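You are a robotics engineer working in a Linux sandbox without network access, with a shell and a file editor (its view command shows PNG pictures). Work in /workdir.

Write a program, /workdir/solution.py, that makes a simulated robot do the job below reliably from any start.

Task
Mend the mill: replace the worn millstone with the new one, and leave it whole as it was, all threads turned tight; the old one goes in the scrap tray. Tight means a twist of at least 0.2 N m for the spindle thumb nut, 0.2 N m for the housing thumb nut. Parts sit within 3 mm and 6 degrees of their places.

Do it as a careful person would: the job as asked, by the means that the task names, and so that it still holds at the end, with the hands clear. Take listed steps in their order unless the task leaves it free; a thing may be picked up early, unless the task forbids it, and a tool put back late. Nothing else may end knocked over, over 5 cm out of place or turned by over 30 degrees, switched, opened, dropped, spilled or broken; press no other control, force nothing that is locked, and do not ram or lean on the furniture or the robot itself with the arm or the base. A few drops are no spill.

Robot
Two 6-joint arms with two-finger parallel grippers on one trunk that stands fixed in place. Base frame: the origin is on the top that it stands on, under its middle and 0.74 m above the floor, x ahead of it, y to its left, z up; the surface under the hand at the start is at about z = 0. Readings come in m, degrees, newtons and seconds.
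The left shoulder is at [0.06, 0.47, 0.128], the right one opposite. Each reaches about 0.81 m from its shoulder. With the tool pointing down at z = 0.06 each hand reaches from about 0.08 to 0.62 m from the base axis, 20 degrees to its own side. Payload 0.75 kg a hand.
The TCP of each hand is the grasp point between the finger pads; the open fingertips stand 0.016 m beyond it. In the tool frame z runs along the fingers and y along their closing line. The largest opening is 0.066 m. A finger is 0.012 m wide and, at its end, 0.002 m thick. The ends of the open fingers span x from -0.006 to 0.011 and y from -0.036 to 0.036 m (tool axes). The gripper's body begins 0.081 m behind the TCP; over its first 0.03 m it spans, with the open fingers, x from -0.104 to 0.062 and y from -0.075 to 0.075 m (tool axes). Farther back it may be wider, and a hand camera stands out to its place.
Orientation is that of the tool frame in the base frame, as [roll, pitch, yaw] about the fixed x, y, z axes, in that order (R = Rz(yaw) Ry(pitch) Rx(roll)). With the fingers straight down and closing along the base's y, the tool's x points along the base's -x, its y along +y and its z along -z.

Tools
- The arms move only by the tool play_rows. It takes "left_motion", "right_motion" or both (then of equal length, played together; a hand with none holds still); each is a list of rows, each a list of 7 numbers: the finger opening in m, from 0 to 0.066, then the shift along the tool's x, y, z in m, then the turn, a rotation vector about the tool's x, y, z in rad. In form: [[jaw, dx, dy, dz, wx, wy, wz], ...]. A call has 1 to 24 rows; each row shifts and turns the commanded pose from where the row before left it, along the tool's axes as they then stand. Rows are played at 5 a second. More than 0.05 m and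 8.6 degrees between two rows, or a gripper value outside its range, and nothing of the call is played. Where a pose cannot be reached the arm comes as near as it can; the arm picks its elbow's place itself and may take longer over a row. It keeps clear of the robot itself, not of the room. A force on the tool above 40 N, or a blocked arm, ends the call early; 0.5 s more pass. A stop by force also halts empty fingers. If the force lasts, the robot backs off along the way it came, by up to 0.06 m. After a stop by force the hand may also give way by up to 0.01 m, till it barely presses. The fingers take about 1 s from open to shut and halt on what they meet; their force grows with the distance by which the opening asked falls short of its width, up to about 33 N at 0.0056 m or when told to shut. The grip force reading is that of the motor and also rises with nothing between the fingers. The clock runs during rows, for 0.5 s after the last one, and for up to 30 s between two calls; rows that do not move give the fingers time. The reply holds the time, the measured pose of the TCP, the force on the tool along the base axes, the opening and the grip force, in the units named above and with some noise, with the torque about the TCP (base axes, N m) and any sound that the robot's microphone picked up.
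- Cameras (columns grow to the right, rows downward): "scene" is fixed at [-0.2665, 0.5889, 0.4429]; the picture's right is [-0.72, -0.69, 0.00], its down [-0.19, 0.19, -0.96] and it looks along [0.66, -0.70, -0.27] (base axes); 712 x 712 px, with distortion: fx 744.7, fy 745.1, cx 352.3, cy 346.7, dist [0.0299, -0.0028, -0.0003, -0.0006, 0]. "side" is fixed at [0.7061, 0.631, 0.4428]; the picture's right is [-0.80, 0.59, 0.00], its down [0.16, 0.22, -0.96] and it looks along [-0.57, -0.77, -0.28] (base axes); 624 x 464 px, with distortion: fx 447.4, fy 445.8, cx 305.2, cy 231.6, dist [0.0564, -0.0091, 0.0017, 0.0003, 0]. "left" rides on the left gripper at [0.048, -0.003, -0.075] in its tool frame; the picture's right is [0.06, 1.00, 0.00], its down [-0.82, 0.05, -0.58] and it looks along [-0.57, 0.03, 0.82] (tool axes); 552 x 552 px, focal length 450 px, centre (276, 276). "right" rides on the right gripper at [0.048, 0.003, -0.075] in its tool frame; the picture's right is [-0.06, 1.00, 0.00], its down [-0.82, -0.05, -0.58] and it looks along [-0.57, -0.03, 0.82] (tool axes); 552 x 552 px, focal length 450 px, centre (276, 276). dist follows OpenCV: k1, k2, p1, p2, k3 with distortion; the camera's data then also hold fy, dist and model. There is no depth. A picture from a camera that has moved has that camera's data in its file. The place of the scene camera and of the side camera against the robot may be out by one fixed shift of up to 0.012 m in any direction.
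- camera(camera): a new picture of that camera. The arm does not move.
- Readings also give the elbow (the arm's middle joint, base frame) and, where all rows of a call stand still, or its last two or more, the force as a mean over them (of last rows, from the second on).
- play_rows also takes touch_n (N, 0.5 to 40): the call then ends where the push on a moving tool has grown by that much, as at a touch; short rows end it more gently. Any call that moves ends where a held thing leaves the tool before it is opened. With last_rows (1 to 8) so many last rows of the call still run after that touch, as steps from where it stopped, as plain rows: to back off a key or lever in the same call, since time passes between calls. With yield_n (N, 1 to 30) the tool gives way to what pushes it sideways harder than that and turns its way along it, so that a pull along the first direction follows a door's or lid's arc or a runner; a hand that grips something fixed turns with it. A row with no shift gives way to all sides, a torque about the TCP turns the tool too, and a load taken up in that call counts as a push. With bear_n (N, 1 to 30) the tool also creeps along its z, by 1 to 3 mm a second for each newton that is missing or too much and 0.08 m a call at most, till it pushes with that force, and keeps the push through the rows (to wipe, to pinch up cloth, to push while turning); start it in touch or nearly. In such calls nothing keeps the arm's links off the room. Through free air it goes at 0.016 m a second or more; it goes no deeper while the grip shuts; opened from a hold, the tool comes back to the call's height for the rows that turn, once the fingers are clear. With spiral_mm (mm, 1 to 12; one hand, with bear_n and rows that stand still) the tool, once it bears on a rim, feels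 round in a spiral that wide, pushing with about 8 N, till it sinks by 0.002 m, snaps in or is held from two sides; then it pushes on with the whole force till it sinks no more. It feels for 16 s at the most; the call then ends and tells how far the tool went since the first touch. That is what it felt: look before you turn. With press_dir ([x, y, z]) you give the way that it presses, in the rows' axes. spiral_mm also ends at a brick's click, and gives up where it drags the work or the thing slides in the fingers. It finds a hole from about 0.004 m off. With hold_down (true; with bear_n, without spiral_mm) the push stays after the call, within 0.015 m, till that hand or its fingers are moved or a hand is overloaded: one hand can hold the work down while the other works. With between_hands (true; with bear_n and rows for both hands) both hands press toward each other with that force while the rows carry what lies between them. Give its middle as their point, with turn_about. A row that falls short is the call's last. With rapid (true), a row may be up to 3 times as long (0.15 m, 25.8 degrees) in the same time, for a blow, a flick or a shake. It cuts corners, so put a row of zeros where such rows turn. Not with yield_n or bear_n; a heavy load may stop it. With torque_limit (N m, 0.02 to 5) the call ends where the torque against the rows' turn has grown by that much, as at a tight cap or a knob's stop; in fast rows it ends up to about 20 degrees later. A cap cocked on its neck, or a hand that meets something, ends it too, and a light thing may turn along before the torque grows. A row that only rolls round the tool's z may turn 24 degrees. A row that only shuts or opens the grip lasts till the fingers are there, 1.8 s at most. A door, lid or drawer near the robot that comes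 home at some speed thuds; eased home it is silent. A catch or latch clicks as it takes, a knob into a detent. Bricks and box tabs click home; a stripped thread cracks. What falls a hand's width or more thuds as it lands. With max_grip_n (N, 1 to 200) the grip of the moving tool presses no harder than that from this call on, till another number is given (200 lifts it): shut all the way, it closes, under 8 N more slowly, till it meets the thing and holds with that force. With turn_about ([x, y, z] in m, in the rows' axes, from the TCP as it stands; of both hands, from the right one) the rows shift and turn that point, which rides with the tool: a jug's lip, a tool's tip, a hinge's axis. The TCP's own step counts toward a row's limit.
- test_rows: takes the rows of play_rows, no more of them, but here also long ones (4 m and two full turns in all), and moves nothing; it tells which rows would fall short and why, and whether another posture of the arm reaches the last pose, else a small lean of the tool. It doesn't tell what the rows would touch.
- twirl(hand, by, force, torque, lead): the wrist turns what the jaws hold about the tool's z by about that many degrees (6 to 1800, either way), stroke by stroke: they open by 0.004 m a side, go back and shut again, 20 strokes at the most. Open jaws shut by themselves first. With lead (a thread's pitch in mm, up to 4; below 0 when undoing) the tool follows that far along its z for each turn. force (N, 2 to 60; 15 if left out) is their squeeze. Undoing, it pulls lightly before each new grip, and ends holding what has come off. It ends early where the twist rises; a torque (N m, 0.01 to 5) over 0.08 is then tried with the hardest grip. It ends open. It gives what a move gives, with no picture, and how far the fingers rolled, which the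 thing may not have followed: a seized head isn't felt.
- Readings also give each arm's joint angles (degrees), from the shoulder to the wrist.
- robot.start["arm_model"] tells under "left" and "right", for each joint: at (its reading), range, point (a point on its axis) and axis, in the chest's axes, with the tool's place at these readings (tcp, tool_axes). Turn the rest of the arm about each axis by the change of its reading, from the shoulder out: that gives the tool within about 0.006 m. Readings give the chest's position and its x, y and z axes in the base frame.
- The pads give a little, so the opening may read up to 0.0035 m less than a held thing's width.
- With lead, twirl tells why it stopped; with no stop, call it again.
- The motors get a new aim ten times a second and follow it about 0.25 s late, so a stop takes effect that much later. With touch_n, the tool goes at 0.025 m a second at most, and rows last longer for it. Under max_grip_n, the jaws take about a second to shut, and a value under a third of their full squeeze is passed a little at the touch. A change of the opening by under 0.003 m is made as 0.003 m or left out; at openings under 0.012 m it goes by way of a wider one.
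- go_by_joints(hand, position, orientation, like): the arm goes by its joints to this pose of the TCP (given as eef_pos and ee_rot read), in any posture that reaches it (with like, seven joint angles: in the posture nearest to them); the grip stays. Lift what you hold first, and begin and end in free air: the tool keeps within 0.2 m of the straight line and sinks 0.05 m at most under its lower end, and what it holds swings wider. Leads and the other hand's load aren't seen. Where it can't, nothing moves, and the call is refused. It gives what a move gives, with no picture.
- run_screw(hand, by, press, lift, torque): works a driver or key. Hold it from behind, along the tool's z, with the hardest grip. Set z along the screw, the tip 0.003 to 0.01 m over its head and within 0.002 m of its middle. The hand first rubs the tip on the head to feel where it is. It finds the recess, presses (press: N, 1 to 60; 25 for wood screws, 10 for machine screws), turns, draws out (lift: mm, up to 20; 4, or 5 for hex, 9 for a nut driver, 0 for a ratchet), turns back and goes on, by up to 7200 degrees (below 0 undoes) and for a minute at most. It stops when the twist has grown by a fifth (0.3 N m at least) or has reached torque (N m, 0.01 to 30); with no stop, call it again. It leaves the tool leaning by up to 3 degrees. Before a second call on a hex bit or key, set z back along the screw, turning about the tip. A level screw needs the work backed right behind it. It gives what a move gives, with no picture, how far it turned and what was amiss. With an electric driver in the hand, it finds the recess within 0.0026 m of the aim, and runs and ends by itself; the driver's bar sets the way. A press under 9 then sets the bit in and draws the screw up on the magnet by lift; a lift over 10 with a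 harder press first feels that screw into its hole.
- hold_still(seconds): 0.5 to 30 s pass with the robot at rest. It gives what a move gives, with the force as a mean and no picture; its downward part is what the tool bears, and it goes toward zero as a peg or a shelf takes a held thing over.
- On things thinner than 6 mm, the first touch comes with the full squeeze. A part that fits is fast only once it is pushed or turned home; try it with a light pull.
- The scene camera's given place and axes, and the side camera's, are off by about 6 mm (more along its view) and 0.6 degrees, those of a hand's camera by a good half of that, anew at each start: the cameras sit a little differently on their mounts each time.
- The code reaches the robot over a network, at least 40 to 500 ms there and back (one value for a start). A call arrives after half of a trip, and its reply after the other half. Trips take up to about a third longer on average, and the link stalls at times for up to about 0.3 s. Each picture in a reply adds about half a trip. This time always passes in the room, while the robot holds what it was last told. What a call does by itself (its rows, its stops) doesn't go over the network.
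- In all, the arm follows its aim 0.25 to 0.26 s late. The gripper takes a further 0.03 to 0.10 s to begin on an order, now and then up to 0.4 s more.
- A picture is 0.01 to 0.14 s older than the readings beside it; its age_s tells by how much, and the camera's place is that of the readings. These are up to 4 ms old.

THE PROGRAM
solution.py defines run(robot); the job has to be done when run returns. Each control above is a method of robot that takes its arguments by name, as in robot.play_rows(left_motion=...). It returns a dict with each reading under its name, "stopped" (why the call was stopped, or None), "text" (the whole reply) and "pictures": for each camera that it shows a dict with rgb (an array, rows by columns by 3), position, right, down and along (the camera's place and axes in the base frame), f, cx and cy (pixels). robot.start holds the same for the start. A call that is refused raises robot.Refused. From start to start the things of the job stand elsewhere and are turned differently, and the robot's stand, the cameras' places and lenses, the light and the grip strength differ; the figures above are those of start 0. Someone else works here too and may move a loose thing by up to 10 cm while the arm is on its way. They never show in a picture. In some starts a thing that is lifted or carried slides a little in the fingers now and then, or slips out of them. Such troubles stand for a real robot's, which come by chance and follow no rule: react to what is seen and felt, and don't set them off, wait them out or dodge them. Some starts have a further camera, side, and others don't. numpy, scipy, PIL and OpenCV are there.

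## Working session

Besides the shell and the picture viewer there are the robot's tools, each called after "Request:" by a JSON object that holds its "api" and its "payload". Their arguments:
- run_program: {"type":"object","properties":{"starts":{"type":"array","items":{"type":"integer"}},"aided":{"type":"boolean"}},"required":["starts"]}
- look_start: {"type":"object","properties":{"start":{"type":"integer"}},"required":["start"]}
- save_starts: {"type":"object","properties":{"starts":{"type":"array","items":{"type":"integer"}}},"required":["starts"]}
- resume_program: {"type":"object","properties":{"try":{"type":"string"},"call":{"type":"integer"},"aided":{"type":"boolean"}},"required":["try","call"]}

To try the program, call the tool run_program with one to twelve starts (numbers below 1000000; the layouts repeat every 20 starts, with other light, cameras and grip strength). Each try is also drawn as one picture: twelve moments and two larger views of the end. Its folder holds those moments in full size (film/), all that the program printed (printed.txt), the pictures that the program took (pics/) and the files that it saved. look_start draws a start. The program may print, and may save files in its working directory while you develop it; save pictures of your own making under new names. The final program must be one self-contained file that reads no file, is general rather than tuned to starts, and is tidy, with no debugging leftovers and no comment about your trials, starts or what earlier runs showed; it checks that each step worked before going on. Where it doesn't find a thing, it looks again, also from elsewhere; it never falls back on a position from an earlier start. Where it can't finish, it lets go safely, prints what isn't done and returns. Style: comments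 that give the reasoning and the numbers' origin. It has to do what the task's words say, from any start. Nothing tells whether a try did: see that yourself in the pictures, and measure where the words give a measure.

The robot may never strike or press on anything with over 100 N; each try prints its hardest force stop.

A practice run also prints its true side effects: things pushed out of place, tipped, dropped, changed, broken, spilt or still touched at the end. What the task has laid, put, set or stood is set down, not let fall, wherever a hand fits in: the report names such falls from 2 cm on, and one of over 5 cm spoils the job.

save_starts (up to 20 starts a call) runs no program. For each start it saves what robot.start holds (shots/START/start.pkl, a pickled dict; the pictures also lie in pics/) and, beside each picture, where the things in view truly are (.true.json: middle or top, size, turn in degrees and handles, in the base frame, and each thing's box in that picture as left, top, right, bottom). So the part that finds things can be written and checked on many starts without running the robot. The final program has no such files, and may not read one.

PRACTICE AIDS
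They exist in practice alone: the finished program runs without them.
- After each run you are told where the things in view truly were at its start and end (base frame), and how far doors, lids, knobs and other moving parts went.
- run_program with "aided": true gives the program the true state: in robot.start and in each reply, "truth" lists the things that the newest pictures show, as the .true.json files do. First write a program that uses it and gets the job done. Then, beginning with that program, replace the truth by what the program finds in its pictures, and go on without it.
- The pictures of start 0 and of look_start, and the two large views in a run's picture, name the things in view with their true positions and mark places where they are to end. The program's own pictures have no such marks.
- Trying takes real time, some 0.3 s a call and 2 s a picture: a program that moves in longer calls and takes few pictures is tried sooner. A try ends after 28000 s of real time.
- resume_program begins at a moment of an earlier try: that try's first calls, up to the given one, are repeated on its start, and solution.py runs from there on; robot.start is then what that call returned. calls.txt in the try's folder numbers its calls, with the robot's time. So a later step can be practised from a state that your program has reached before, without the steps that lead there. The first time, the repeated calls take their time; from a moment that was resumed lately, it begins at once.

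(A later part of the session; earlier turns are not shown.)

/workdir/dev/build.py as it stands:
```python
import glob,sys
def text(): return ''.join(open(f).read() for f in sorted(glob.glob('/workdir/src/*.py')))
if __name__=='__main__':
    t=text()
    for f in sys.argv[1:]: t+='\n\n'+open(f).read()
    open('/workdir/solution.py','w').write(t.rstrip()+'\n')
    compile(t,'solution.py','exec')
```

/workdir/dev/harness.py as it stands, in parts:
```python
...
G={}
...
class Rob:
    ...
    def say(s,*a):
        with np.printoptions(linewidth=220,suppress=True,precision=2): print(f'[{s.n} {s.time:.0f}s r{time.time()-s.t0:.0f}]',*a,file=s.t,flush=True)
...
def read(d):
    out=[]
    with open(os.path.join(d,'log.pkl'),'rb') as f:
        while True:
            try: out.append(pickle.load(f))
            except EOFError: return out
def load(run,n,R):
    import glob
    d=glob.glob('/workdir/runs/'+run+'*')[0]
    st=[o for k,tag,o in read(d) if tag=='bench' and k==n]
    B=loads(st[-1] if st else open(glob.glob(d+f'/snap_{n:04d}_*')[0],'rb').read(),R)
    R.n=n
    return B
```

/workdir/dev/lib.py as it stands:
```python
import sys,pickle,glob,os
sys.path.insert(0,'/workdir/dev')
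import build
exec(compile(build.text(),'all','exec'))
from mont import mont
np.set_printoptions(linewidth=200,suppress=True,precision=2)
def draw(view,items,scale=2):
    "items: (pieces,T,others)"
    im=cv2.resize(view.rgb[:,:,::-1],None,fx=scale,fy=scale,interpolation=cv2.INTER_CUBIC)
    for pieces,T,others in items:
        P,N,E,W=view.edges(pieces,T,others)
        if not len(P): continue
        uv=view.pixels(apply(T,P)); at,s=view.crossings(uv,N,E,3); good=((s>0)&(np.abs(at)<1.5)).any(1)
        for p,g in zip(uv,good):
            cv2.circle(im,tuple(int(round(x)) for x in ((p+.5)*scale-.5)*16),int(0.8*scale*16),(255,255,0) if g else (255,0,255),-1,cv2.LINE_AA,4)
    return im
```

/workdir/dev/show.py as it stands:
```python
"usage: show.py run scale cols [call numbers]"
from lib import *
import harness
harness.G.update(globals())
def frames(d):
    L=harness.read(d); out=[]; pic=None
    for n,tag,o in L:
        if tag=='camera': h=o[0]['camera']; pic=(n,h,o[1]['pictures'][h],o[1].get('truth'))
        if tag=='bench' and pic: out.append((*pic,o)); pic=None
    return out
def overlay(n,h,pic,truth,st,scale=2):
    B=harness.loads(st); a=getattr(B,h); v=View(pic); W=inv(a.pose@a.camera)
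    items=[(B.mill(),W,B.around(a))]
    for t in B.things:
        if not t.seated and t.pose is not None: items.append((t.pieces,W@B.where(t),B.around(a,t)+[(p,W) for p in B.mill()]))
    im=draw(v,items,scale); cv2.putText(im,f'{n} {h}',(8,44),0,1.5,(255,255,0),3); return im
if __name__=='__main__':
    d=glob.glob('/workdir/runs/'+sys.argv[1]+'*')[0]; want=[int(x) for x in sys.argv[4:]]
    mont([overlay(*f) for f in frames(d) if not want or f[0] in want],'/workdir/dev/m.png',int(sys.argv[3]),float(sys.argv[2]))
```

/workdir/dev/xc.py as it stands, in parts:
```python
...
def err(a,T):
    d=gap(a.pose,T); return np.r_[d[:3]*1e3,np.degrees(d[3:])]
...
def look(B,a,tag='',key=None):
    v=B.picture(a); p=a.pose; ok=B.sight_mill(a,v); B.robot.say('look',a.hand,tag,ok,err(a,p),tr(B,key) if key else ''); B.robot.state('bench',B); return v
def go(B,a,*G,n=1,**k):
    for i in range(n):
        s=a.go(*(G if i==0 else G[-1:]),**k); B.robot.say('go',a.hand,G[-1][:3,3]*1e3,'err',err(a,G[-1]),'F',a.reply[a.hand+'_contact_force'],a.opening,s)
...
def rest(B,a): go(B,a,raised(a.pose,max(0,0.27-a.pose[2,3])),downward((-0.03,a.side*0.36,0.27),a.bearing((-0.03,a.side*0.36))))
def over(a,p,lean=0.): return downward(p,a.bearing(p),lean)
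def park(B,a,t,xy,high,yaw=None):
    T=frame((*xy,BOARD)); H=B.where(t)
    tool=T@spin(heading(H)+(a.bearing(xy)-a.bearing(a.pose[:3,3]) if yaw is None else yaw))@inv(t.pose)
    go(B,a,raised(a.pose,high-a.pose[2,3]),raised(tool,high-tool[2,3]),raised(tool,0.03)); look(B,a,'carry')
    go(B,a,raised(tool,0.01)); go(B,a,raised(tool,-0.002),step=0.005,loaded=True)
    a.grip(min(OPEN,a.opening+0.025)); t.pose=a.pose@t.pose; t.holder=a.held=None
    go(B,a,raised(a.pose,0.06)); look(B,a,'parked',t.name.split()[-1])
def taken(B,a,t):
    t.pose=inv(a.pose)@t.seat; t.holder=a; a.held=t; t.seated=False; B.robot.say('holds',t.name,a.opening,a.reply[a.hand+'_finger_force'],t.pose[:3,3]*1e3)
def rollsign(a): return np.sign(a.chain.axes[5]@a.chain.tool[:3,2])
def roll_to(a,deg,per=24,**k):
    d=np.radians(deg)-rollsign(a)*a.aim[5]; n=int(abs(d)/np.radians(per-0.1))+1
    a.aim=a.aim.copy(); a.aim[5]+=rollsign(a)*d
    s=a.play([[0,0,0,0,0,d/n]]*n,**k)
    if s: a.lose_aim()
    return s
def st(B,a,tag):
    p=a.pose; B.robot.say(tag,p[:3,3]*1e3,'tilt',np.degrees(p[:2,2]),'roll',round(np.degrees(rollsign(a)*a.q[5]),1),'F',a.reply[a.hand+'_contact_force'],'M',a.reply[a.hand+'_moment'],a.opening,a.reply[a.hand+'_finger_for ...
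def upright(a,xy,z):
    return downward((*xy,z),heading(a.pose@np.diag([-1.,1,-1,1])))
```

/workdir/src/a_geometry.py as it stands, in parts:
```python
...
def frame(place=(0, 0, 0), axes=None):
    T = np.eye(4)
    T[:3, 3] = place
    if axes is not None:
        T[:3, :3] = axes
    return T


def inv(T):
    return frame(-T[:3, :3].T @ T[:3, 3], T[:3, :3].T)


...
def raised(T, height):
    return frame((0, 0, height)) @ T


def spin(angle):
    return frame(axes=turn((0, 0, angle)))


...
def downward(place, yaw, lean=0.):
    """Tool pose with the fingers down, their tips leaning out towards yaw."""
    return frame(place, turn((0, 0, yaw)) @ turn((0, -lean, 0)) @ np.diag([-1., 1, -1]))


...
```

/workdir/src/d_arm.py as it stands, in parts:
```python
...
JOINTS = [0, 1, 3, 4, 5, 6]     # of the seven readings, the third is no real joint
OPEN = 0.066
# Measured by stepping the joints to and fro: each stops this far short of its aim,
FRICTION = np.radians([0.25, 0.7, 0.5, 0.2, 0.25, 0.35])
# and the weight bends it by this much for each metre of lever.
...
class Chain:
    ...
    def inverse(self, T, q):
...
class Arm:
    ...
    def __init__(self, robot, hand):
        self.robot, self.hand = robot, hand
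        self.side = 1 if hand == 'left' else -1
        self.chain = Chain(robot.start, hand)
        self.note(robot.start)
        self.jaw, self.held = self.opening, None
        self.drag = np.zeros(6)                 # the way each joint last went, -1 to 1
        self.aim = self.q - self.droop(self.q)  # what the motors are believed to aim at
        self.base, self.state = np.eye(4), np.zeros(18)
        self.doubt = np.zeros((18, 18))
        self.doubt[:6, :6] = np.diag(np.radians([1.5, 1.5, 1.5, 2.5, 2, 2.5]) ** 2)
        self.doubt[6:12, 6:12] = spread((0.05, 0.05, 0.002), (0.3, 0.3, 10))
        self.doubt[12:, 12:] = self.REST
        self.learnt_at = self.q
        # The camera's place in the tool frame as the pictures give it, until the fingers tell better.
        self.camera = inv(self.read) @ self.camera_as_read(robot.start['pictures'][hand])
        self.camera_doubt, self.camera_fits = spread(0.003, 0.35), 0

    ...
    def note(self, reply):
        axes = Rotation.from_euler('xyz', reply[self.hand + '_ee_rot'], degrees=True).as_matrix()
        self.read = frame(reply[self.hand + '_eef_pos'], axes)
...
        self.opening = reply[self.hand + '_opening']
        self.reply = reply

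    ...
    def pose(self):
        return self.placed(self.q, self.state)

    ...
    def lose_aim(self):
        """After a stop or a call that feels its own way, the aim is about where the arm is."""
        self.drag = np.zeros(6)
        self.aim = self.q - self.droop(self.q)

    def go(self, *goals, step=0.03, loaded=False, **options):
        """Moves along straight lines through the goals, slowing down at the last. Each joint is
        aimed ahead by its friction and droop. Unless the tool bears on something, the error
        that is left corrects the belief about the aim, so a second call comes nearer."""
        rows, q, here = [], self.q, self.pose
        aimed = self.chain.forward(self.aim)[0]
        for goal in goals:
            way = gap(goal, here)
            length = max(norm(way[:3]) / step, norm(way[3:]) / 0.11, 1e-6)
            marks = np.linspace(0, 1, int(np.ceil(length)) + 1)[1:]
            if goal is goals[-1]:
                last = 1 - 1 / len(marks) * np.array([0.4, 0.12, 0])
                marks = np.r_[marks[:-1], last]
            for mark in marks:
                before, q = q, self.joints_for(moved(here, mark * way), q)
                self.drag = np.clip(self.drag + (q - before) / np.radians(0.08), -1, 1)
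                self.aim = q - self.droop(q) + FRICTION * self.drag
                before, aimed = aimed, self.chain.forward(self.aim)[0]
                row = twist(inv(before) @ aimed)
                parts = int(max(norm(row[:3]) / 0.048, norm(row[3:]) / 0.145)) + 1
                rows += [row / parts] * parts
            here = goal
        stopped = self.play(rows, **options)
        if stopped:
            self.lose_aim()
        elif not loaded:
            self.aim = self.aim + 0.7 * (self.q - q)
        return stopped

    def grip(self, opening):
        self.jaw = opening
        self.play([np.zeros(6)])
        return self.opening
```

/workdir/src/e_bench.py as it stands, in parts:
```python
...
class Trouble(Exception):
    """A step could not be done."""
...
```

```bash
cd /workdir; python3 - <<'E'
p='src/d_arm.py'; s=open(p).read()
s=s.replace("""        self.q = np.radians(robot.start[hand + '_joint angles'])[JOINTS]
        self.note""","        self.note")
s=s.replace("self.q = self.chain.inverse(self.read, self.q)","self.q = self.chain.inverse(self.read, np.radians(reply[self.hand + '_joint angles'])[JOINTS])")
open(p,'w').write(s)
p='dev/xc.py'; s=open(p).read()
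s=s.replace("""a.opening,s)
def rest""","""a.opening,s)
        if np.abs(err(a,G[-1])).max()>12: raise Trouble('far off')
def rest""")
open(p,'w').write(s)
E
cat > dev/x2.py <<'E'
def unscrew(B,a,t,z):
    xy=t.seat[:2,3]; z0=z
    for k in range(12):
        roll_to(a,160); st(B,a,'back')
        go(B,a,upright(a,xy,z),step=0.01); a.grip(0); st(B,a,'shut'); z1=a.pose[2,3]
        if a.opening<0.02: raise Trouble('empty')
        roll_to(a,-160); st(B,a,'turned'); z2=a.pose[2,3]
        go(B,a,raised(a.pose,0.004),step=0.005,loaded=True); st(B,a,'pulled'); rise=a.pose[2,3]-z2
        look(B,a,'pulled','nut')
        if rise>0.002: break
        go(B,a,raised(a.pose,-0.0005),step=0.01,loaded=True)
        a.grip(0.036); z+=0.0009
    else: raise Trouble('not off')
    taken(B,a,t); t.pose=inv(upright(a,xy,z0))@t.seat
    go(B,a,raised(a.pose,0.008),step=0.005,loaded=True); st(B,a,'up')
def run(robot):
    R=harness.Rob(robot,globals())
    try:
        B=harness.load('005',37,R); a=B.left
        unscrew(B,a,B.nuts[0],0.127); look(B,a,'off','nut')
    except Exception: traceback.print_exc()
E
python3 dev/build.py dev/xc.py dev/x2.py
```

```text
(no output)
```

Request:
{"api": "resume_program", "payload": {"try": "005_start0", "call": 37, "aided": true}}

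```text
start 0: the program ran to its end; ended at 190 s after 56 calls; force stops 0; side effects: mill knob0 is still touched; picture: runs/007_start0/film.png
truly, at the start (base frame, m): new millstone middle [0.179, 0.191, 0.024], turned -160.0 degrees; stone housing middle [0.315, 0.065, 0.13], turned -90.0 degrees; mill funnel middle [0.315, 0.065, 0.185], turned -90.0 degrees; spindle thumb nut middle [0.315, 0.065, 0.132], turned -90.0 degrees; housing thumb nut middle [0.315, 0.141, 0.115], turned -90.0 degrees; housing thumb nut middle [0.315, -0.011, 0.115], turned -90.0 degrees; scrap tray top [0.385, -0.165, 0.018], turned -90.0 degrees; flour mill base middle [0.304, 0.065, 0.075], turned -90.0 degrees; mill work board middle [0.325, 0.065, 0.007], turned -90.0 degrees; scrap tray middle [0.385, -0.165, 0.028], turned -90.0 degrees
truly, at the end (base frame, m): new millstone middle [0.179, 0.191, 0.024], turned -160.0 degrees; stone housing middle [0.315, 0.065, 0.13], turned -90.0 degrees; mill funnel middle [0.404, 0.416, 0.05], turned -28.0 degrees; housing thumb nut middle [0.315, 0.14, 0.134], turned -20.0 degrees; housing thumb nut middle [0.315, -0.011, 0.115], turned -90.0 degrees; scrap tray top [0.385, -0.165, 0.018], turned -90.0 degrees; flour mill base middle [0.303, 0.065, 0.075], turned -90.0 degrees; mill work board middle [0.325, 0.065, 0.007], turned -90.0 degrees; scrap tray middle [0.385, -0.165, 0.028], turned -90.0 degrees; mill leaflet middle [0.66, -0.06, 0.133], turned -95.0 degrees
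```

```bash
cd /workdir; d=$(ls -d runs/* | tail -1); echo $d; cat $d/log.txt | grep -v ' go ' | cut -c1-190; cat $d/printed.txt
```

```text
runs/007_start0
[38 79s r2] back [ -0.36  75.33 125.03] tilt [-0.1  -0.19] roll 159.1 F [1.4, -3.3, 1.5] M [0.05, 0.05, 0.09] 0.0424 0.1
[40 83s r7] shut [  0.23  75.11 128.31] tilt [-0.02 -0.27] roll 159.5 F [0.5, -1.3, 0.3] M [-0.13, 0.16, -0.17] 0.0255 32.8
[41 86s r20] turned [ -0.25  75.08 129.18] tilt [ 0.11 -0.32] roll -159.5 F [1.8, -4.0, 0.2] M [-0.02, 0.35, -0.12] 0.0255 33.4
[42 88s r25] pulled [ -0.15  75.08 129.18] tilt [ 0.12 -0.31] roll -159.9 F [0.7, -4.2, -7.4] M [0.05, -0.13, 0.13] 0.0255 32.5
[43 88s r28] look left pulled True [ 0.19 -0.18  0.05  0.08  0.07  0.06] [([0.315, 0.141, 0.116], -130.0, 0), ([0.315, -0.011, 0.115], -90.0, 0)]
[46 96s r39] back [  2.3   73.4  130.15] tilt [ 0.48 -0.95] roll 159.2 F [4.0, -6.3, -0.6] M [-0.02, -0.09, 0.07] 0.0364 0.1
[48 99s r44] shut [ -1.74  76.61 127.06] tilt [-0.14 -0.06] roll 158.7 F [-0.8, 1.2, 2.4] M [-0.23, 0.11, 0.01] 0.0257 32.8
[49 103s r56] turned [ -0.79  77.31 127.85] tilt [-0.    0.24] roll -158.9 F [0.9, -2.5, 7.8] M [0.09, -0.09, -0.13] 0.0257 33.3
[50 105s r61] pulled [ -0.79  77.42 128.13] tilt [0.1  0.29] roll -159.6 F [1.4, -1.9, -18.3] M [0.06, -0.04, 0.12] 0.0257 32.8
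[51 105s r63] look left pulled True [ 0.2  -0.04 -0.08  0.01  0.03  0.01] [([0.315, 0.141, 0.117], -173.0, 0), ([0.315, -0.011, 0.115], -90.0, 0)]
[54 112s r74] back [  0.33  77.31 128.5 ] tilt [0.35 0.18] roll 159.1 F [0.1, -0.2, -2.7] M [-0.03, 0.0, 0.12] 0.0356 0.1
[56 115s r78] shut [  0.83  74.96 129.76] tilt [-0.01 -0.19] roll 159.2 F [-3.7, 5.9, 0.4] M [0.07, -0.14, 0.07] 0.0252 33.4
[57 119s r89] turned [  0.22  74.84 130.48] tilt [-0.14 -0.09] roll -159.2 F [-2.1, 4.6, 1.9] M [-0.08, 0.13, -0.1] 0.0252 32.9
[58 121s r94] pulled [  0.22  74.93 130.67] tilt [-0.11 -0.17] roll -159.5 F [-0.4, 0.2, -14.3] M [-0.27, -0.26, 0.09] 0.0252 33.3
[59 121s r96] look left pulled True [-0.12 -0.05 -0.1   0.01  0.01 -0.02] [([0.315, 0.141, 0.118], 146.0, 0), ([0.315, -0.011, 0.115], -90.0, 0)]
[62 129s r106] back [  0.08  73.92 131.24] tilt [-0.04 -0.76] roll 159.1 F [2.8, -4.4, -0.3] M [0.1, 0.0, 0.08] 0.0361 0.0
[64 132s r110] shut [ -1.73  76.59 127.76] tilt [-0.02  0.19] roll 158.9 F [-0.4, 1.9, 1.8] M [-0.16, 0.06, -0.05] 0.0257 32.5
[65 136s r120] turned [ -0.71  77.23 128.47] tilt [0.01 0.5 ] roll -159.5 F [1.6, -2.0, 7.3] M [-0.1, 0.21, -0.15] 0.0257 33.4
[66 138s r124] pulled [ -0.7   77.34 128.76] tilt [0.1  0.55] roll -160.0 F [1.5, -0.9, -17.3] M [0.07, 0.06, -0.02] 0.0257 32.8
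[67 138s r126] look left pulled False [-0.    0.    0.01 -0.   -0.   -0.  ] [([0.315, 0.141, 0.119], 104.0, 0), ([0.315, -0.011, 0.115], -90.0, 0)]
[70 146s r136] back [  0.07  76.72 129.22] tilt [0.36 0.41] roll 158.9 F [0.1, -0.9, -3.5] M [-0.11, 0.0, 0.08] 0.0359 0.0
[72 149s r139] shut [  0.56  75.26 133.4 ] tilt [ 0.37 -0.33] roll 159.4 F [1.5, -3.4, -0.6] M [0.22, -0.2, -0.07] 0.0252 33.2
[73 153s r150] turned [  0.2   74.79 134.23] tilt [ 0.16 -0.38] roll -159.8 F [1.6, -3.4, -0.1] M [0.07, -0.14, -0.07] 0.0252 33.2
[74 154s r155] pulled [  0.2   74.77 134.34] tilt [ 0.07 -0.4 ] roll -160.1 F [-0.7, -1.1, -11.1] M [-0.16, -0.13, 0.08] 0.0252 32.9
[75 154s r157] look left pulled True [-0.1   0.3   0.07  0.01  0.01 -0.03] [([0.315, 0.141, 0.119], 62.0, 0), ([0.315, -0.011, 0.115], -90.0, 0)]
[78 162s r169] back [  1.19  75.16 134.61] tilt [-0.01 -0.9 ] roll 159.1 F [1.5, -3.3, -1.2] M [0.11, 0.02, 0.07] 0.0361 0.1
[80 165s r174] shut [ -0.9   76.04 130.07] tilt [-0.22  0.1 ] roll 158.3 F [1.7, -1.7, 4.1] M [-0.19, 0.23, -0.12] 0.0255 32.8
[81 169s r185] turned [ -0.4   76.2  130.77] tilt [-0.14  0.26] roll -159.4 F [1.4, -0.9, 6.2] M [-0.17, 0.23, -0.1] 0.0255 32.7
[82 170s r190] pulled [ -0.4   76.41 130.95] tilt [-0.04  0.3 ] roll -159.8 F [-0.4, 1.9, -15.7] M [-0.2, -0.25, 0.05] 0.0255 33.0
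[83 170s r192] look left pulled True [ 0.18 -0.11 -0.08  0.02  0.   -0.  ] [([0.315, 0.141, 0.12], 20.0, 0), ([0.315, -0.011, 0.115], -90.0, 0)]
[86 178s r204] back [  0.03  74.69 131.32] tilt [0.21 0.03] roll 159.2 F [2.1, -4.3, -1.1] M [-0.03, -0.03, 0.09] 0.0356 0.0
[88 181s r207] shut [ -0.11  75.93 133.73] tilt [ 0.04 -0.25] roll 159.7 F [1.6, -3.3, -0.2] M [0.14, -0.23, -0.04] 0.0257 33.1
[89 185s r218] turned [ -0.43  76.07 134.33] tilt [ 0.1  -0.17] roll -159.8 F [3.0, -2.7, -0.2] M [-0.01, 0.02, -0.09] 0.0257 32.8
[90 187s r223] pulled [ -0.15  75.63 139.32] tilt [ 0.05 -0.38] roll -159.9 F [1.0, -1.6, -3.4] M [-0.04, -0.1, 0.06] 0.0257 32.8
[91 187s r224] look left pulled True [-0.2   0.08 -0.07  0.01 -0.   -0.02] [([0.315, 0.141, 0.126], -20.0, 0), ([0.315, -0.011, 0.115], -90.0, 0)]
[91 187s r224] holds housing nut 0.0257 32.8 [-0.43 -0.42 34.24]
[92 189s r226] up [ -0.49  75.56 147.53] tilt [ 0.05 -0.38] roll -159.9 F [0.8, -0.6, -4.1] M [-0.03, -0.09, -0.07] 0.0257 32.6
[93 189s r227] look left off True [ 0.14 -0.21  0.16 -0.01 -0.01  0.02] [([0.315, 0.14, 0.134], -20.0, 0), ([0.315, -0.011, 0.115], -90.0, 0)]
```

```bash
cd /workdir; ls runs; python3 - <<'E'
p='src/d_arm.py'; s=open(p).read()
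s=s.replace("[0.25, 0.7, 0.5, 0.2, 0.25, 0.35]","[0.22, 0.6, 0.43, 0.2, 0.25, 0.35]").replace("self.aim + 0.7 *","self.aim + 0.5 *")
open(p,'w').write(s)
E
cat >> dev/xc.py <<'E'
def rolls(a,deg,per=24):
    d=np.radians(deg)-rollsign(a)*a.aim[5]; n=int(abs(d)/np.radians(per-0.05))+1
    a.aim=a.aim.copy(); a.aim[5]+=rollsign(a)*d
    return [[0,0,0,0,0,d/n]]*n
def jrows(a,*parts,**k):
    rows=[]
    for jaw,rs in parts:
        a.jaw=jaw; rows+=[[float(jaw)]+[float(x) for x in r] for r in rs]
    a.note(a.robot.play_rows(**{a.hand+'_motion':rows},**k))
    if a.reply['stopped']: a.lose_aim()
    return a.reply['stopped']
Z=[[0]*6]
def unscrew(B,a,t,z,blind,approach=True):
    xy=t.seat[:2,3]; T=over(a,(*xy,z))
    if approach:
        a.jaw=0.042
        go(B,a,raised(a.pose,max(0,0.21-a.pose[2,3])),raised(T,0.21-z),raised(T,0.035)); look(B,a,'nut')
        go(B,a,T,step=0.01)
    for k in range(14):
        jrows(a,(0.036,Z+rolls(a,165)))
        if k==0 or np.abs(err(a,upright(a,xy,z+0.0005*k))[:3]/(1.5,1.5,3)).max()>1: go(B,a,upright(a,xy,z+0.0005*k),step=0.01)
        jrows(a,(0,Z+rolls(a,-165))); st(B,a,'turned'); z2=a.pose[2,3]
        if a.opening<0.02: raise Trouble('empty')
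        if k<blind: continue
        go(B,a,raised(a.pose,0.0045),step=0.005,loaded=True); rise=a.pose[2,3]-z2
        if rise>0.002: break
        go(B,a,raised(a.pose,-0.0003),step=0.01,loaded=True)
    else: raise Trouble('not off')
    B.robot.say('strokes',k+1)
    taken(B,a,t); t.pose=inv(upright(a,xy,z2))@raised(t.seat,0.006)
    go(B,a,raised(a.pose,0.008),step=0.005,loaded=True); look(B,a,'off','nut')
    go(B,a,raised(a.pose,0.025),step=0.01); look(B,a,'lifted','nut'); roll_to(a,0)
def views(B,a,key,target=(0,0,0.11)):
    for p,lean in(((-0.05,a.side*0.13,0.16),0.5),((-0.01,a.side*0.03,0.19),0.1)):
        go(B,a,raised(a.pose,max(0,0.2-a.pose[2,3])),downward(p,np.arctan2(target[1]-p[1],target[0]-p[0]),lean)); look(B,a,'view',key)
E
cat > dev/x3.py <<'E'
def run(robot):
    R=harness.Rob(robot,globals())
    try:
        B=harness.load('005',37,R); a=B.left; o=B.right
        unscrew(B,a,B.nuts[0],0.127,5,False); park(B,a,B.nuts[0],(-0.04,0.28),0.18); rest(B,a)
        unscrew(B,o,B.nuts[1],0.127,5); park(B,o,B.nuts[1],(-0.04,-0.25),0.18); rest(B,o)
        a.jaw=OPEN; views(B,a,'housing'); t=B.housing
        T=over(a,(0,0,0.155)); go(B,a,raised(T,0.04)); look(B,a); go(B,a,T,step=0.01); a.grip(0); taken(B,a,t); look(B,a,'gripped','housing')
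        go(B,a,raised(a.pose,0.012),step=0.004,loaded=True); look(B,a,'lift1','housing')
        go(B,a,raised(T,0.06),step=0.01); look(B,a,'lift2','housing')
        go(B,o,over(o,(-0.08,-0.2,0.15),0.7)); look(B,o,'side view','housing'); rest(B,o)
        park(B,a,t,(0.065,0.21),0.22,np.pi/2)
        a.jaw=OPEN; views(B,a,'nut')
        unscrew(B,a,B.spindle_nut,0.143,2); park(B,a,B.spindle_nut,(-0.04,0.36),0.2); rest(B,a)
        o.jaw=OPEN; views(B,o,'stone'); t=B.worn
        T=over(o,(0,0,0.122),0.3); go(B,o,raised(T,0.05)); look(B,o); go(B,o,raised(T,0.03)); go(B,o,T,step=0.01); o.grip(0); taken(B,o,t); look(B,o,'gripped','stone')
        go(B,o,raised(o.pose,0.012),step=0.004,loaded=True); look(B,o,'lift1','stone')
        go(B,o,raised(T,0.05),step=0.01); look(B,o,'lift2','stone')
        tool=frame((0.07,-0.23,0.018))@spin(np.radians(-25))@inv(t.pose)
        go(B,o,raised(tool,0.15),raised(tool,0.05)); look(B,o,'tray','stone'); go(B,o,raised(tool,0.01)); go(B,o,raised(tool,-0.002),step=0.005,loaded=True)
        o.grip(OPEN); t.pose=o.pose@t.pose; t.holder=o.held=None; go(B,o,raised(o.pose,0.08)); look(B,o,'tray','stone'); 
        views(B,o,'base'); rest(B,o); a.jaw=OPEN; views(B,a,'base')
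        go(B,a,over(a,(-0.136,0.126,0.2)),over(a,(-0.136,0.126,0.08))); look(B,a,'new','stone')
    except Exception: traceback.print_exc()
E
python3 dev/build.py dev/xc.py dev/x3.py
```

```text
002_start0
003_start0
003_start15
003_start2
003_start9
004_start2
004_start3
005_start0
006_start0
007_start0
```

Request:
{"api": "resume_program", "payload": {"try": "005_start0", "call": 37, "aided": true}}

```text
start 0: the program ran to its end; ended at 498 s after 171 calls; force stops 0; side effects: none; picture: runs/008_start0/film.png
truly, at the start (base frame, m): new millstone middle [0.179, 0.191, 0.024], turned -160.0 degrees; stone housing middle [0.315, 0.065, 0.13], turned -90.0 degrees; mill funnel middle [0.315, 0.065, 0.185], turned -90.0 degrees; spindle thumb nut middle [0.315, 0.065, 0.132], turned -90.0 degrees; housing thumb nut middle [0.315, 0.141, 0.115], turned -90.0 degrees; housing thumb nut middle [0.315, -0.011, 0.115], turned -90.0 degrees; scrap tray top [0.385, -0.165, 0.018], turned -90.0 degrees; flour mill base middle [0.304, 0.065, 0.075], turned -90.0 degrees; mill work board middle [0.325, 0.065, 0.007], turned -90.0 degrees; scrap tray middle [0.385, -0.165, 0.028], turned -90.0 degrees
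truly, at the end (base frame, m): new millstone middle [0.179, 0.191, 0.024], turned -160.0 degrees; stone housing middle [0.381, 0.274, 0.045], turned -1.0 degrees; mill funnel middle [0.404, 0.416, 0.05], turned -28.0 degrees; housing thumb nut middle [0.275, 0.344, 0.024], turned -83.0 degrees; housing thumb nut middle [0.276, -0.186, 0.024], turned -113.0 degrees; worn millstone middle [0.386, -0.164, 0.028], turned -115.0 degrees; scrap tray top [0.386, -0.164, 0.018], turned -90.0 degrees; flour mill base middle [0.303, 0.065, 0.075], turned -90.0 degrees; mill work board middle [0.325, 0.065, 0.007], turned -90.0 degrees; scrap tray middle [0.386, -0.164, 0.028], turned -90.0 degrees
```

```bash
cd /workdir; d=$(ls -d runs/* | tail -1); echo $d; cat $d/log.txt | grep -v 'turned' | cut -c1-170; cat $d/printed.txt
```

```text
runs/008_start0
[39 82s r4] go left [  0.  76. 127.] err [ 0.11  0.33 -0.25  0.08  0.16 -0.31] F [-0.7, -0.2, -4.2] 0.0364 None
[42 92s r25] go left [  0.   76.  127.5] err [ 1.32  0.04  0.87 -0.19 -0.24  0.5 ] F [-1.2, 3.5, -1.3] 0.0361 None
[45 102s r46] go left [  0.  76. 128.] err [ 0.13 -0.65 -0.69 -0.17 -0.02 -0.19] F [1.5, -2.7, 2.1] 0.0361 None
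[53 133s r119] go left [ -0.37  75.79 132.7 ] err [ 0.    0.01 -4.21  0.04 -0.09  0.1 ] F [0.3, 0.1, -15.9] 0.0252 None
[54 135s r125] go left [ -0.37  75.8  128.19] err [ 0.  -0.1  0.2  0.  -0.   0. ] F [3.2, -2.9, -6.9] 0.0252 None
[57 145s r146] go left [ -0.36  75.53 135.12] err [-0.02  0.29  0.06  0.08 -0.18  0.28] F [0.7, -1.5, -4.7] 0.0252 None
[57 145s r146] strokes 7
[57 145s r146] holds housing nut 0.0252 32.7 [-0.11 -0.03 30.18]
[58 147s r150] go left [ -0.38  75.82 143.18] err [-0.75  0.65  0.48 -0.01  0.01 -0.05] F [1.0, -1.3, -4.5] 0.0252 None
[59 147s r151] look left off True [ 0.35 -0.27 -0.21  0.06 -0.03  0.02] [([0.314, 0.142, 0.134], 59.0, 1), ([0.315, -0.011, 0.115], -90.0, 0)]
[60 150s r154] go left [ -0.78  76.19 168.45] err [-0.32  0.54  1.16 -0.02  0.03  0.04] F [1.0, -1.1, -4.1] 0.0252 None
[61 150s r155] look left lifted True [-0.26  0.08 -0.18  0.06 -0.03  0.02] [([0.314, 0.143, 0.16], 60.0, 1), ([0.315, -0.011, 0.115], -90.0, 0)]
[63 157s r164] go left [-40.   280.    63.62] err [-0.59 -0.16 -0.45 -0.11 -0.17  0.06] F [0.4, -0.2, 2.9] 0.0252 None
[64 157s r165] look left carry False [-0.08 -0.11  0.54  0.07  0.03 -0.05] 
[65 160s r167] go left [-40.   280.    43.62] err [-0.59 -0.39 -0.39  0.04 -0.2  -0.06] F [0.8, -0.5, 3.5] 0.0252 None
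[66 162s r170] go left [-40.   280.    31.62] err [ 0.01 -0.63  1.46 -0.07  0.33 -0.12] F [-1.8, -0.1, 10.7] 0.0252 None
[68 165s r175] go left [-40.87 279.89  90.79] err [-0.02  0.37  1.54 -0.21  0.01  0.11] F [-0.6, -0.8, -5.0] 0.0502 None
[69 165s r176] look left parked False [-0. -0.  0.  0.  0. -0.] [([0.275, 0.344, 0.024], -83.0, 0), ([0.315, -0.011, 0.115], -90.0, 0)]
[70 169s r179] go left [-30. 360. 270.] err [-1.61  0.31  0.79  0.12  0.04  0.25] F [1.7, -1.1, 1.8] 0.0502 None
[71 173s r183] go right [  0. -76. 162.] err [ 2.09  0.35 -0.39 -0.31  0.08  0.  ] F [7.8, 14.4, 3.0] 0.0421 None
[72 173s r185] look right nut True [-1.3  -0.33  0.08  0.2   0.26  0.16] 
[73 176s r187] go right [  0. -76. 127.] err [ 1.2  -0.3   0.67  0.03 -0.22 -0.44] F [8.3, 13.1, 1.4] 0.0421 None
[75 181s r190] go right [  0. -76. 127.] err [-1.32  0.79 -1.14  0.02  0.3  -0.39] F [4.3, 7.4, 0.1] 0.0359 None
[87 230s r299] go right [  0.08 -76.55 131.95] err [-0.   -0.1  -4.4  -0.07 -0.06  0.4 ] F [-3.3, -6.0, -17.1] 0.0252 None
[88 231s r303] go right [  0.08 -76.65 127.26] err [ 0.   0.1  0.3 -0.  -0.   0. ] F [4.3, 6.6, -3.5] 0.0252 None
[91 241s r323] go right [ -0.13 -77.04 134.05] err [-0.42 -0.26  0.8   0.    0.14  0.  ] F [0.9, 0.1, -3.7] 0.0252 None
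[91 241s r323] strokes 7
[91 241s r323] holds housing nut 0.0252 33.3 [ 1.29 -0.16 29.86]
[92 243s r325] go right [ -0.55 -77.3  142.85] err [-0.43 -0.75 -0.39 -0.07  0.07 -0.  ] F [1.3, 0.0, -4.8] 0.0252 None
[93 243s r326] look right off True [-1.02 -0.4  -0.08  0.07  0.19 -0.09] [([0.275, 0.344, 0.024], -83.0, 0), ([0.314, -0.012, 0.134], 58.0, 2)]
[94 246s r329] go right [ -2.   -78.44 167.38] err [-1.78  0.1   2.98  0.35  0.21 -0.09] F [-6.8, -11.9, -4.8] 0.0252 None
[95 246s r330] look right lifted True [-0.2  -0.    0.27 -0.02  0.05 -0.03] [([0.275, 0.344, 0.024], -83.0, 0), ([0.312, -0.012, 0.162], 58.0, 3)]
[97 253s r339] go right [ -40.   -250.     62.55] err [ 2.37 -0.93  0.13  0.02 -0.3   0.37] F [0.9, 0.0, 3.1] 0.0252 None
[98 253s r340] look right carry False [-0.42 -0.26 -0.24 -0.1   0.1   0.07] 
[99 256s r342] go right [ -40.   -250.     42.55] err [ 0.72 -0.41 -0.05  0.18 -0.03 -0.06] F [1.5, -0.1, 2.7] 0.0252 None
[100 258s r345] go right [ -40.   -250.     30.55] err [ 0.65 -0.08  1.93  0.34 -0.15 -0.16] F [-2.4, -3.1, 7.2] 0.0252 None
[102 262s r352] go right [ -39.05 -250.39   92.48] err [ 0.21 -1.1   0.67 -0.2  -0.1  -0.1 ] F [0.9, 0.4, -4.3] 0.0502 None
[103 262s r353] look right parked True [ 0.92  0.08  0.33  0.07 -0.05 -0.11] [([0.275, 0.344, 0.024], -83.0, 0), ([0.276, -0.186, 0.024], -113.0, 0)]
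[104 266s r356] go right [ -30. -360.  270.] err [-1.84 -0.05  1.03  0.16  0.18  0.43] F [4.2, 4.4, 3.2] 0.0502 None
[105 270s r359] go left [-50. 130. 160.] err [ 1.53 -0.09 -1.28  0.25  0.04  0.16] F [-0.3, 0.4, 1.8] 0.066 None
[106 270s r360] look left view True [-0.12 -0.03  0.23 -0.05  0.06  0.02] [([0.315, 0.065, 0.13], -90.0, 0), ([0.275, 0.344, 0.024], -83.0, 0), ([0.276, -0.186, 0.024], -
[107 274s r363] go left [-10.  30. 190.] err [ 0.89  1.38  0.62 -0.16  0.22  0.21] F [-3.7, 7.7, -2.6] 0.066 None
[108 274s r364] look left view True [ 0.16  0.23  0.14  0.17 -0.08  0.01] [([0.315, 0.065, 0.13], -90.0, 0), ([0.275, 0.344, 0.024], -83.0, 0), ([0.276, -0.186, 0.024], -
[109 277s r366] go left [  0.   0. 195.] err [ 0.39  0.1   0.63  0.02 -0.13 -0.01] F [-5.1, 10.2, -4.5] 0.066 None
[110 277s r367] look left  True [ 0.31 -0.03 -0.47 -0.01  0.07  0.02] 
[111 280s r370] go left [  0.   0. 155.] err [ 0.28 -0.86 -1.96 -0.2  -0.11  0.19] F [2.4, -2.6, 1.8] 0.066 None
[112 282s r373] holds housing 0.0494 33.0 [-0.31  0.48 53.88]
[113 282s r375] look left gripped True [-0.01  0.26 -0.46 -0.01 -0.   -0.03] [([0.315, 0.065, 0.13], -90.0, 0), ([0.275, 0.344, 0.024], -83.0, 0), ([0.276, -0.186, 0.024]
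[114 285s r382] go left [ -0.54   0.1  164.42] err [-0.14  0.94 -0.36  0.38  0.15  0.02] F [-0.3, 1.2, -7.0] 0.0494 None
[115 285s r383] look left lift1 True [-0.01  0.05 -0.02 -0.   -0.   -0.03] [([0.314, 0.066, 0.142], -90.0, 0), ([0.275, 0.344, 0.024], -83.0, 0), ([0.276, -0.186, 0.024],
[116 289s r389] go left [  0.   0. 215.] err [-1.27  0.01 -1.32  0.38  0.43 -0.2 ] F [-6.3, 9.6, -7.1] 0.0494 None
[117 289s r390] look left lift2 True [-0.17 -0.16  0.23 -0.05  0.   -0.03] [([0.314, 0.064, 0.191], -90.0, 0), ([0.275, 0.344, 0.024], -83.0, 0), ([0.276, -0.186, 0.024],
[118 293s r394] go right [ -80. -200.  150.] err [ 3.25 -0.51  0.21 -0.06 -0.46 -0.02] F [1.1, 0.6, 3.8] 0.0502 None
[119 293s r396] look right side view True [-0.11 -0.06  0.22  0.01 -0.08 -0.01] [([0.314, 0.064, 0.191], -90.0, 0), ([0.275, 0.344, 0.024], -83.0, 0), ([0.276, -0.186, 0.
[120 297s r401] go right [ -30. -360.  270.] err [-0.38  0.06 -2.08 -0.3   0.39  0.17] F [-5.3, -2.2, -3.8] 0.0502 None
[121 303s r408] go left [ 65.15 209.47  97.88] err [ 1.35 -0.22 -0.96  0.05  0.15  0.09] F [1.4, 0.3, 1.7] 0.0494 None
[122 303s r410] look left carry False [ 0.17 -0.05  0.29  0.03 -0.04  0.03] 
[123 305s r412] go left [ 65.15 209.47  77.88] err [ 1.03 -0.38 -0.02 -0.1   0.05  0.13] F [-0.3, -0.2, 1.7] 0.0494 None
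[124 307s r415] go left [ 65.15 209.47  65.88] err [ 0.79 -0.61  1.87  0.18 -0.16 -0.32] F [-0.9, 0.4, 5.8] 0.0494 None
[126 311s r420] go left [ 65.58 208.39 126.12] err [-0.52 -0.17  1.19  0.1  -0.25 -0.34] F [1.9, -1.3, -4.9] 0.066 None
[127 311s r421] look left parked False [ 0. -0.  0.  0. -0.  0.] [([0.381, 0.274, 0.045], -1.0, 0), ([0.275, 0.344, 0.024], -83.0, 0), ([0.276, -0.186, 0.024], -113.0, 0)
[128 317s r426] go left [-50. 130. 160.] err [ 0.78 -0.84  3.81 -0.72 -0.68 -0.16] F [3.6, -3.7, 1.1] 0.066 None
[129 317s r427] look left view True [-0.29  0.06  0.86 -0.11  0.09  0.06] [([0.315, 0.065, 0.132], -90.0, 0), ([0.275, 0.344, 0.024], -83.0, 0), ([0.276, -0.186, 0.024], 
[130 321s r429] go left [-10.  30. 190.] err [ 0.27  1.48 -1.27  0.21  0.1   0.03] F [-4.1, 7.3, -3.6] 0.066 None
[131 321s r430] look left view True [ 0.05  0.17 -0.51  0.08 -0.07 -0.03] [([0.315, 0.065, 0.132], -90.0, 0), ([0.275, 0.344, 0.024], -83.0, 0), ([0.276, -0.186, 0.024], 
[132 324s r433] go left [  0.   0. 178.] err [-0.22 -0.61  4.39 -0.27 -0.37  0.16] F [4.0, -4.3, 2.6] 0.0421 None
[133 324s r434] look left nut True [ 0.33  0.33 -0.49  0.09 -0.05 -0.03] 
[134 327s r436] go left [  0.   0. 143.] err [-0.92 -1.82 -2.49 -0.01  0.19 -0.05] F [0.4, -0.4, 3.2] 0.0421 None
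[136 332s r446] go left [  0.   0. 143.] err [ 1.17 -1.15 -2.01 -0.07  0.11 -0.09] F [3.0, -2.6, -2.4] 0.0359 None
[139 342s r464] go left [  0.    0.  143.5] err [-2.36  1.46 -2.28  0.55  0.2  -0.41] F [2.4, -5.7, -1.6] 0.0361 None
[142 352s r483] go left [  0.   0. 144.] err [ 0.33  1.53 -0.22  0.02  0.03  0.2 ] F [-3.3, 7.3, -3.1] 0.0361 None
[144 358s r499] go left [ -0.79   0.43 149.22] err [-0.   -0.01 -4.36  0.29  0.17  0.58] F [-4.3, 8.9, -14.4] 0.0252 None
[145 360s r503] go left [ -0.79   0.42 144.56] err [ 0.  -0.1  0.2  0.  -0.   0. ] F [2.8, -2.8, -0.7] 0.0252 None
[148 370s r522] go left [ -0.58  -0.48 151.24] err [-0.    0.1  -4.29  0.11  0.02  0.29] F [-4.8, 9.0, -17.2] 0.0252 None
[149 372s r527] go left [ -0.58  -0.39 146.65] err [ 0.  -0.1  0.3  0.  -0.  -0. ] F [1.0, -0.4, -8.0] 0.0252 None
[151 378s r533] go left [  0.   0. 145.] err [ 0.37 -1.46 -0.62 -0.    0.04 -0.06] F [4.4, -8.1, 0.8] 0.0361 None
[153 384s r547] go left [ -0.64  -1.63 149.21] err [ 0.1   0.09 -4.39 -0.01  0.09  0.4 ] F [-4.3, 7.9, -15.6] 0.0252 None
[154 385s r551] go left [ -0.54  -1.54 144.52] err [ 0.  -0.1  0.3  0.  -0.  -0. ] F [5.0, -7.1, -0.5] 0.0252 None
[156 391s r558] go left [  0.    0.  145.5] err [-0.45 -0.26  1.75 -0.01 -0.1  -0.32] F [-1.2, 0.9, -2.4] 0.0361 None
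[158 397s r575] go left [ -0.58  -0.38 153.07] err [-0.    0.1  -4.39  0.11  0.02  0.2 ] F [-2.7, 3.6, -13.6] 0.0252 None
[159 399s r579] go left [ -0.58  -0.28 148.37] err [0.  0.  0.3 0.  0.  0. ] F [2.2, -5.4, -1.9] 0.0252 None
[161 405s r586] go left [  0.   0. 146.] err [ 0.96 -0.26  0.81 -0.19 -0.32 -0.16] F [0.6, 0.2, 0.9] 0.0361 None
[163 411s r602] go left [ -0.46  -0.97 151.74] err [-0.52  0.78 -0.28  0.3   0.08  0.27] F [-1.5, 2.0, -3.6] 0.0252 None
[163 411s r602] strokes 7
[163 411s r602] holds spindle nut 0.0252 33.0 [ 0.02 -1.   28.46]
[164 413s r604] go left [ -0.98  -0.19 159.46] err [-0.43  1.07 -2.66  0.26  0.18  0.06] F [1.5, -1.1, -3.7] 0.0252 None
[165 413s r606] look left off True [ 0.3   0.45  0.19  0.28 -0.01  0.05] [([0.314, 0.067, 0.149], 54.0, 1), ([0.275, 0.344, 0.024], -83.0, 0), ([0.276, -0.186, 0.024], -1
[166 416s r608] go left [ -1.11   1.33 181.98] err [-0.64  0.89 -1.06  0.26  0.18  0.04] F [-0.2, -0.8, -4.8] 0.0252 None
[167 416s r610] look left lifted True [ 0.09  0.07  0.15  0.07  0.01 -0.06] [([0.313, 0.068, 0.173], 54.0, 1), ([0.275, 0.344, 0.024], -83.0, 0), ([0.276, -0.186, 0.024],
[169 424s r620] go left [-40.   360.    62.24] err [-2.43  0.18 -0.76 -0.12  0.19  0.18] F [0.0, 0.9, 3.3] 0.0252 None
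[170 424s r621] look left carry False [-0.21  0.23  0.02  0.05  0.26 -0.  ] 
[171 426s r623] go left [-40.   360.    42.24] err [-1.74 -0.06 -0.11  0.44  0.34 -0.18] F [0.7, 2.4, 1.8] 0.0252 None
[172 429s r627] go left [-40.   360.    30.24] err [-1.16 -0.85  1.14  0.04  0.12 -0.01] F [-2.1, 0.1, 9.9] 0.0252 None
[174 432s r637] go left [-41.29 356.25  90.4 ] err [-0.56  0.24  1.57 -0.11 -0.16  0.39] F [-0.1, -1.2, -4.0] 0.0502 None
[175 432s r638] look left parked False [-0.  0.  0.  0.  0. -0.] [([0.275, 0.423, 0.023], -64.0, 0), ([0.275, 0.344, 0.024], -83.0, 0), ([0.276, -0.186, 0.024], -113.0, 0
[176 436s r641] go left [-30. 360. 270.] err [-0.09 -0.43 -1.79  0.25  0.1  -0.07] F [-4.7, 0.3, -4.4] 0.0502 None
[177 439s r644] go right [ -50. -130.  160.] err [ 2.11 -0.19  1.58  0.31  0.09 -0.5 ] F [-2.2, -6.7, -1.2] 0.066 None
[178 439s r645] look right view True [-0.09  0.42  0.04 -0.06  0.04  0.08] [([0.179, 0.191, 0.024], -160.0, 0), ([0.381, 0.274, 0.045], -1.0, 0), ([0.315, 0.065, 0.113], 
[179 443s r647] go right [-10. -30. 190.] err [ 0.85 -0.38  1.14 -0.28 -0.13 -0.5 ] F [-6.2, -14.0, -5.2] 0.066 None
[180 443s r648] look right view True [-0.15 -0.43 -0.11 -0.04 -0.02  0.01] [([0.179, 0.191, 0.024], -160.0, 0), ([0.381, 0.274, 0.045], -1.0, 0), ([0.315, 0.065, 0.113], 
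[181 446s r650] go right [  0.   0. 172.] err [ 1.61  0.15 -2.71 -0.31  0.02 -0.1 ] F [5.2, 10.3, 1.8] 0.066 None
[182 446s r652] look right  True [-0.37  0.04 -0.13  0.    0.08  0.03] 
[183 448s r653] go right [  0.   0. 152.] err [-0.24  0.81 -1.26  0.18  0.18 -0.09] F [7.4, 14.3, 3.0] 0.066 None
[184 450s r655] go right [  0.   0. 122.] err [ 0.37  0.52 -1.67  0.19 -0.24 -0.03] F [4.6, 10.3, 0.4] 0.066 None
[185 452s r658] holds worn stone 0.0551 33.4 [ 4.84  0.02 16.35]
[186 452s r660] look right gripped True [ 0.14  0.11  0.12  0.01 -0.01 -0.03] [([0.179, 0.191, 0.024], -160.0, 0), ([0.381, 0.274, 0.045], -1.0, 0), ([0.315, 0.065, 0.113
[187 455s r666] go right [  0.01  -0.08 132.17] err [-0.27 -0.24 -2.18 -0.27  0.13  0.2 ] F [0.5, 1.2, -6.8] 0.0551 None
[188 455s r668] look right lift1 True [-0.06 -0.   -0.1   0.02  0.01 -0.02] [([0.179, 0.191, 0.024], -160.0, 0), ([0.381, 0.274, 0.045], -1.0, 0), ([0.314, 0.064, 0.123],
[189 459s r673] go right [  0.   0. 172.] err [-1.11  0.14  1.87 -0.15  0.14  0.11] F [-4.5, -12.3, -4.7] 0.0551 None
[190 459s r674] look right lift2 True [-0.05 -0.05  0.12  0.04 -0.    0.06] [([0.179, 0.191, 0.024], -160.0, 0), ([0.381, 0.274, 0.045], -1.0, 0), ([0.314, 0.065, 0.167],
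[191 464s r679] go right [  69.8  -230.11   85.05] err [ 1.75 -0.07  1.17  0.19 -0.17 -0.15] F [1.1, -1.2, 1.6] 0.0551 None
[192 464s r681] look right tray False [ 0.19 -0.11 -0.04 -0.05 -0.01 -0.03] [([0.179, 0.191, 0.024], -160.0, 0), ([0.381, 0.274, 0.045], -1.0, 0), ([0.387, -0.165, 0.078]
[193 466s r683] go right [  69.8  -230.11   45.05] err [-0.03 -0.19 -0.46 -0.13  0.12  0.1 ] F [1.8, -0.5, 2.6] 0.0551 None
[194 468s r687] go right [  69.8  -230.11   33.05] err [ 1.23  0.85  3.29  0.19 -0.27  0.2 ] F [1.2, -1.8, 7.0] 0.0551 None
[196 472s r693] go right [  71.33 -229.07  116.53] err [-1.17  0.1   0.68 -0.04  0.1   0.34] F [0.4, 1.3, -4.6] 0.066 None
[197 472s r694] look right tray False [ 0. -0. -0. -0. -0. -0.] [([0.179, 0.191, 0.024], -160.0, 0), ([0.381, 0.274, 0.045], -1.0, 0), ([0.386, -0.164, 0.028], -115.0, 0)
[198 476s r697] go right [ -50. -130.  160.] err [ 0.73  0.14  1.54  0.55 -0.12 -0.01] F [0.1, -0.9, 3.1] 0.066 None
[199 476s r698] look right view True [ 0.09  0.33 -0.66 -0.11  0.05  0.04] [([0.303, 0.065, 0.075], -90.0, 0)]
[200 480s r700] go right [-10. -30. 190.] err [ 0.37 -1.61 -0.24 -0.2  -0.05 -0.36] F [-6.7, -14.4, -4.7] 0.066 None
[201 480s r702] look right view True [ 0.04  0.03  0.93  0.12 -0.   -0.02] [([0.303, 0.065, 0.075], -90.0, 0)]
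[202 485s r706] go right [ -30. -360.  270.] err [ 0.12 -0.93  0.03 -0.17 -0.12  0.65] F [4.3, 5.1, 3.5] 0.066 None
[203 489s r709] go left [-50. 130. 160.] err [ 0.45  0.23  0.78 -0.14 -0.34  0.32] F [-0.8, 1.6, 2.3] 0.066 None
[204 489s r709] look left view True [-0.19 -0.15 -0.31 -0.04  0.11 -0.05] [([0.303, 0.065, 0.075], -90.0, 0)]
[205 492s r712] go left [-10.  30. 190.] err [ 0.18  1.15  2.85  0.08 -0.05  0.16] F [-3.5, 7.5, -3.0] 0.066 None
[206 492s r713] look left view True [ 0.36 -0.    0.14 -0.01 -0.07  0.02] [([0.303, 0.065, 0.075], -90.0, 0)]
[207 497s r716] go left [-136.  126.   80.] err [ 0.2  -1.21 -0.26 -0.05 -0.19 -0.02] F [1.3, -0.4, 3.2] 0.066 None
[208 497s r717] look left new True [ 0.24  0.18  0.12  0.04 -0.06  0.04] [([0.179, 0.191, 0.024], -160.0, 0), ([0.381, 0.274, 0.045], -1.0, 0)]
```

```bash
cd /workdir/dev; python3 show.py 008 0.8 4 61 69 108 113 117 119 127 129 131 167 175 178 && cp m.png m1.png; python3 show.py 008 0.8 4 182 186 190 192 197 199 204 206 208 64 122 110
```

```text
(no output)
```

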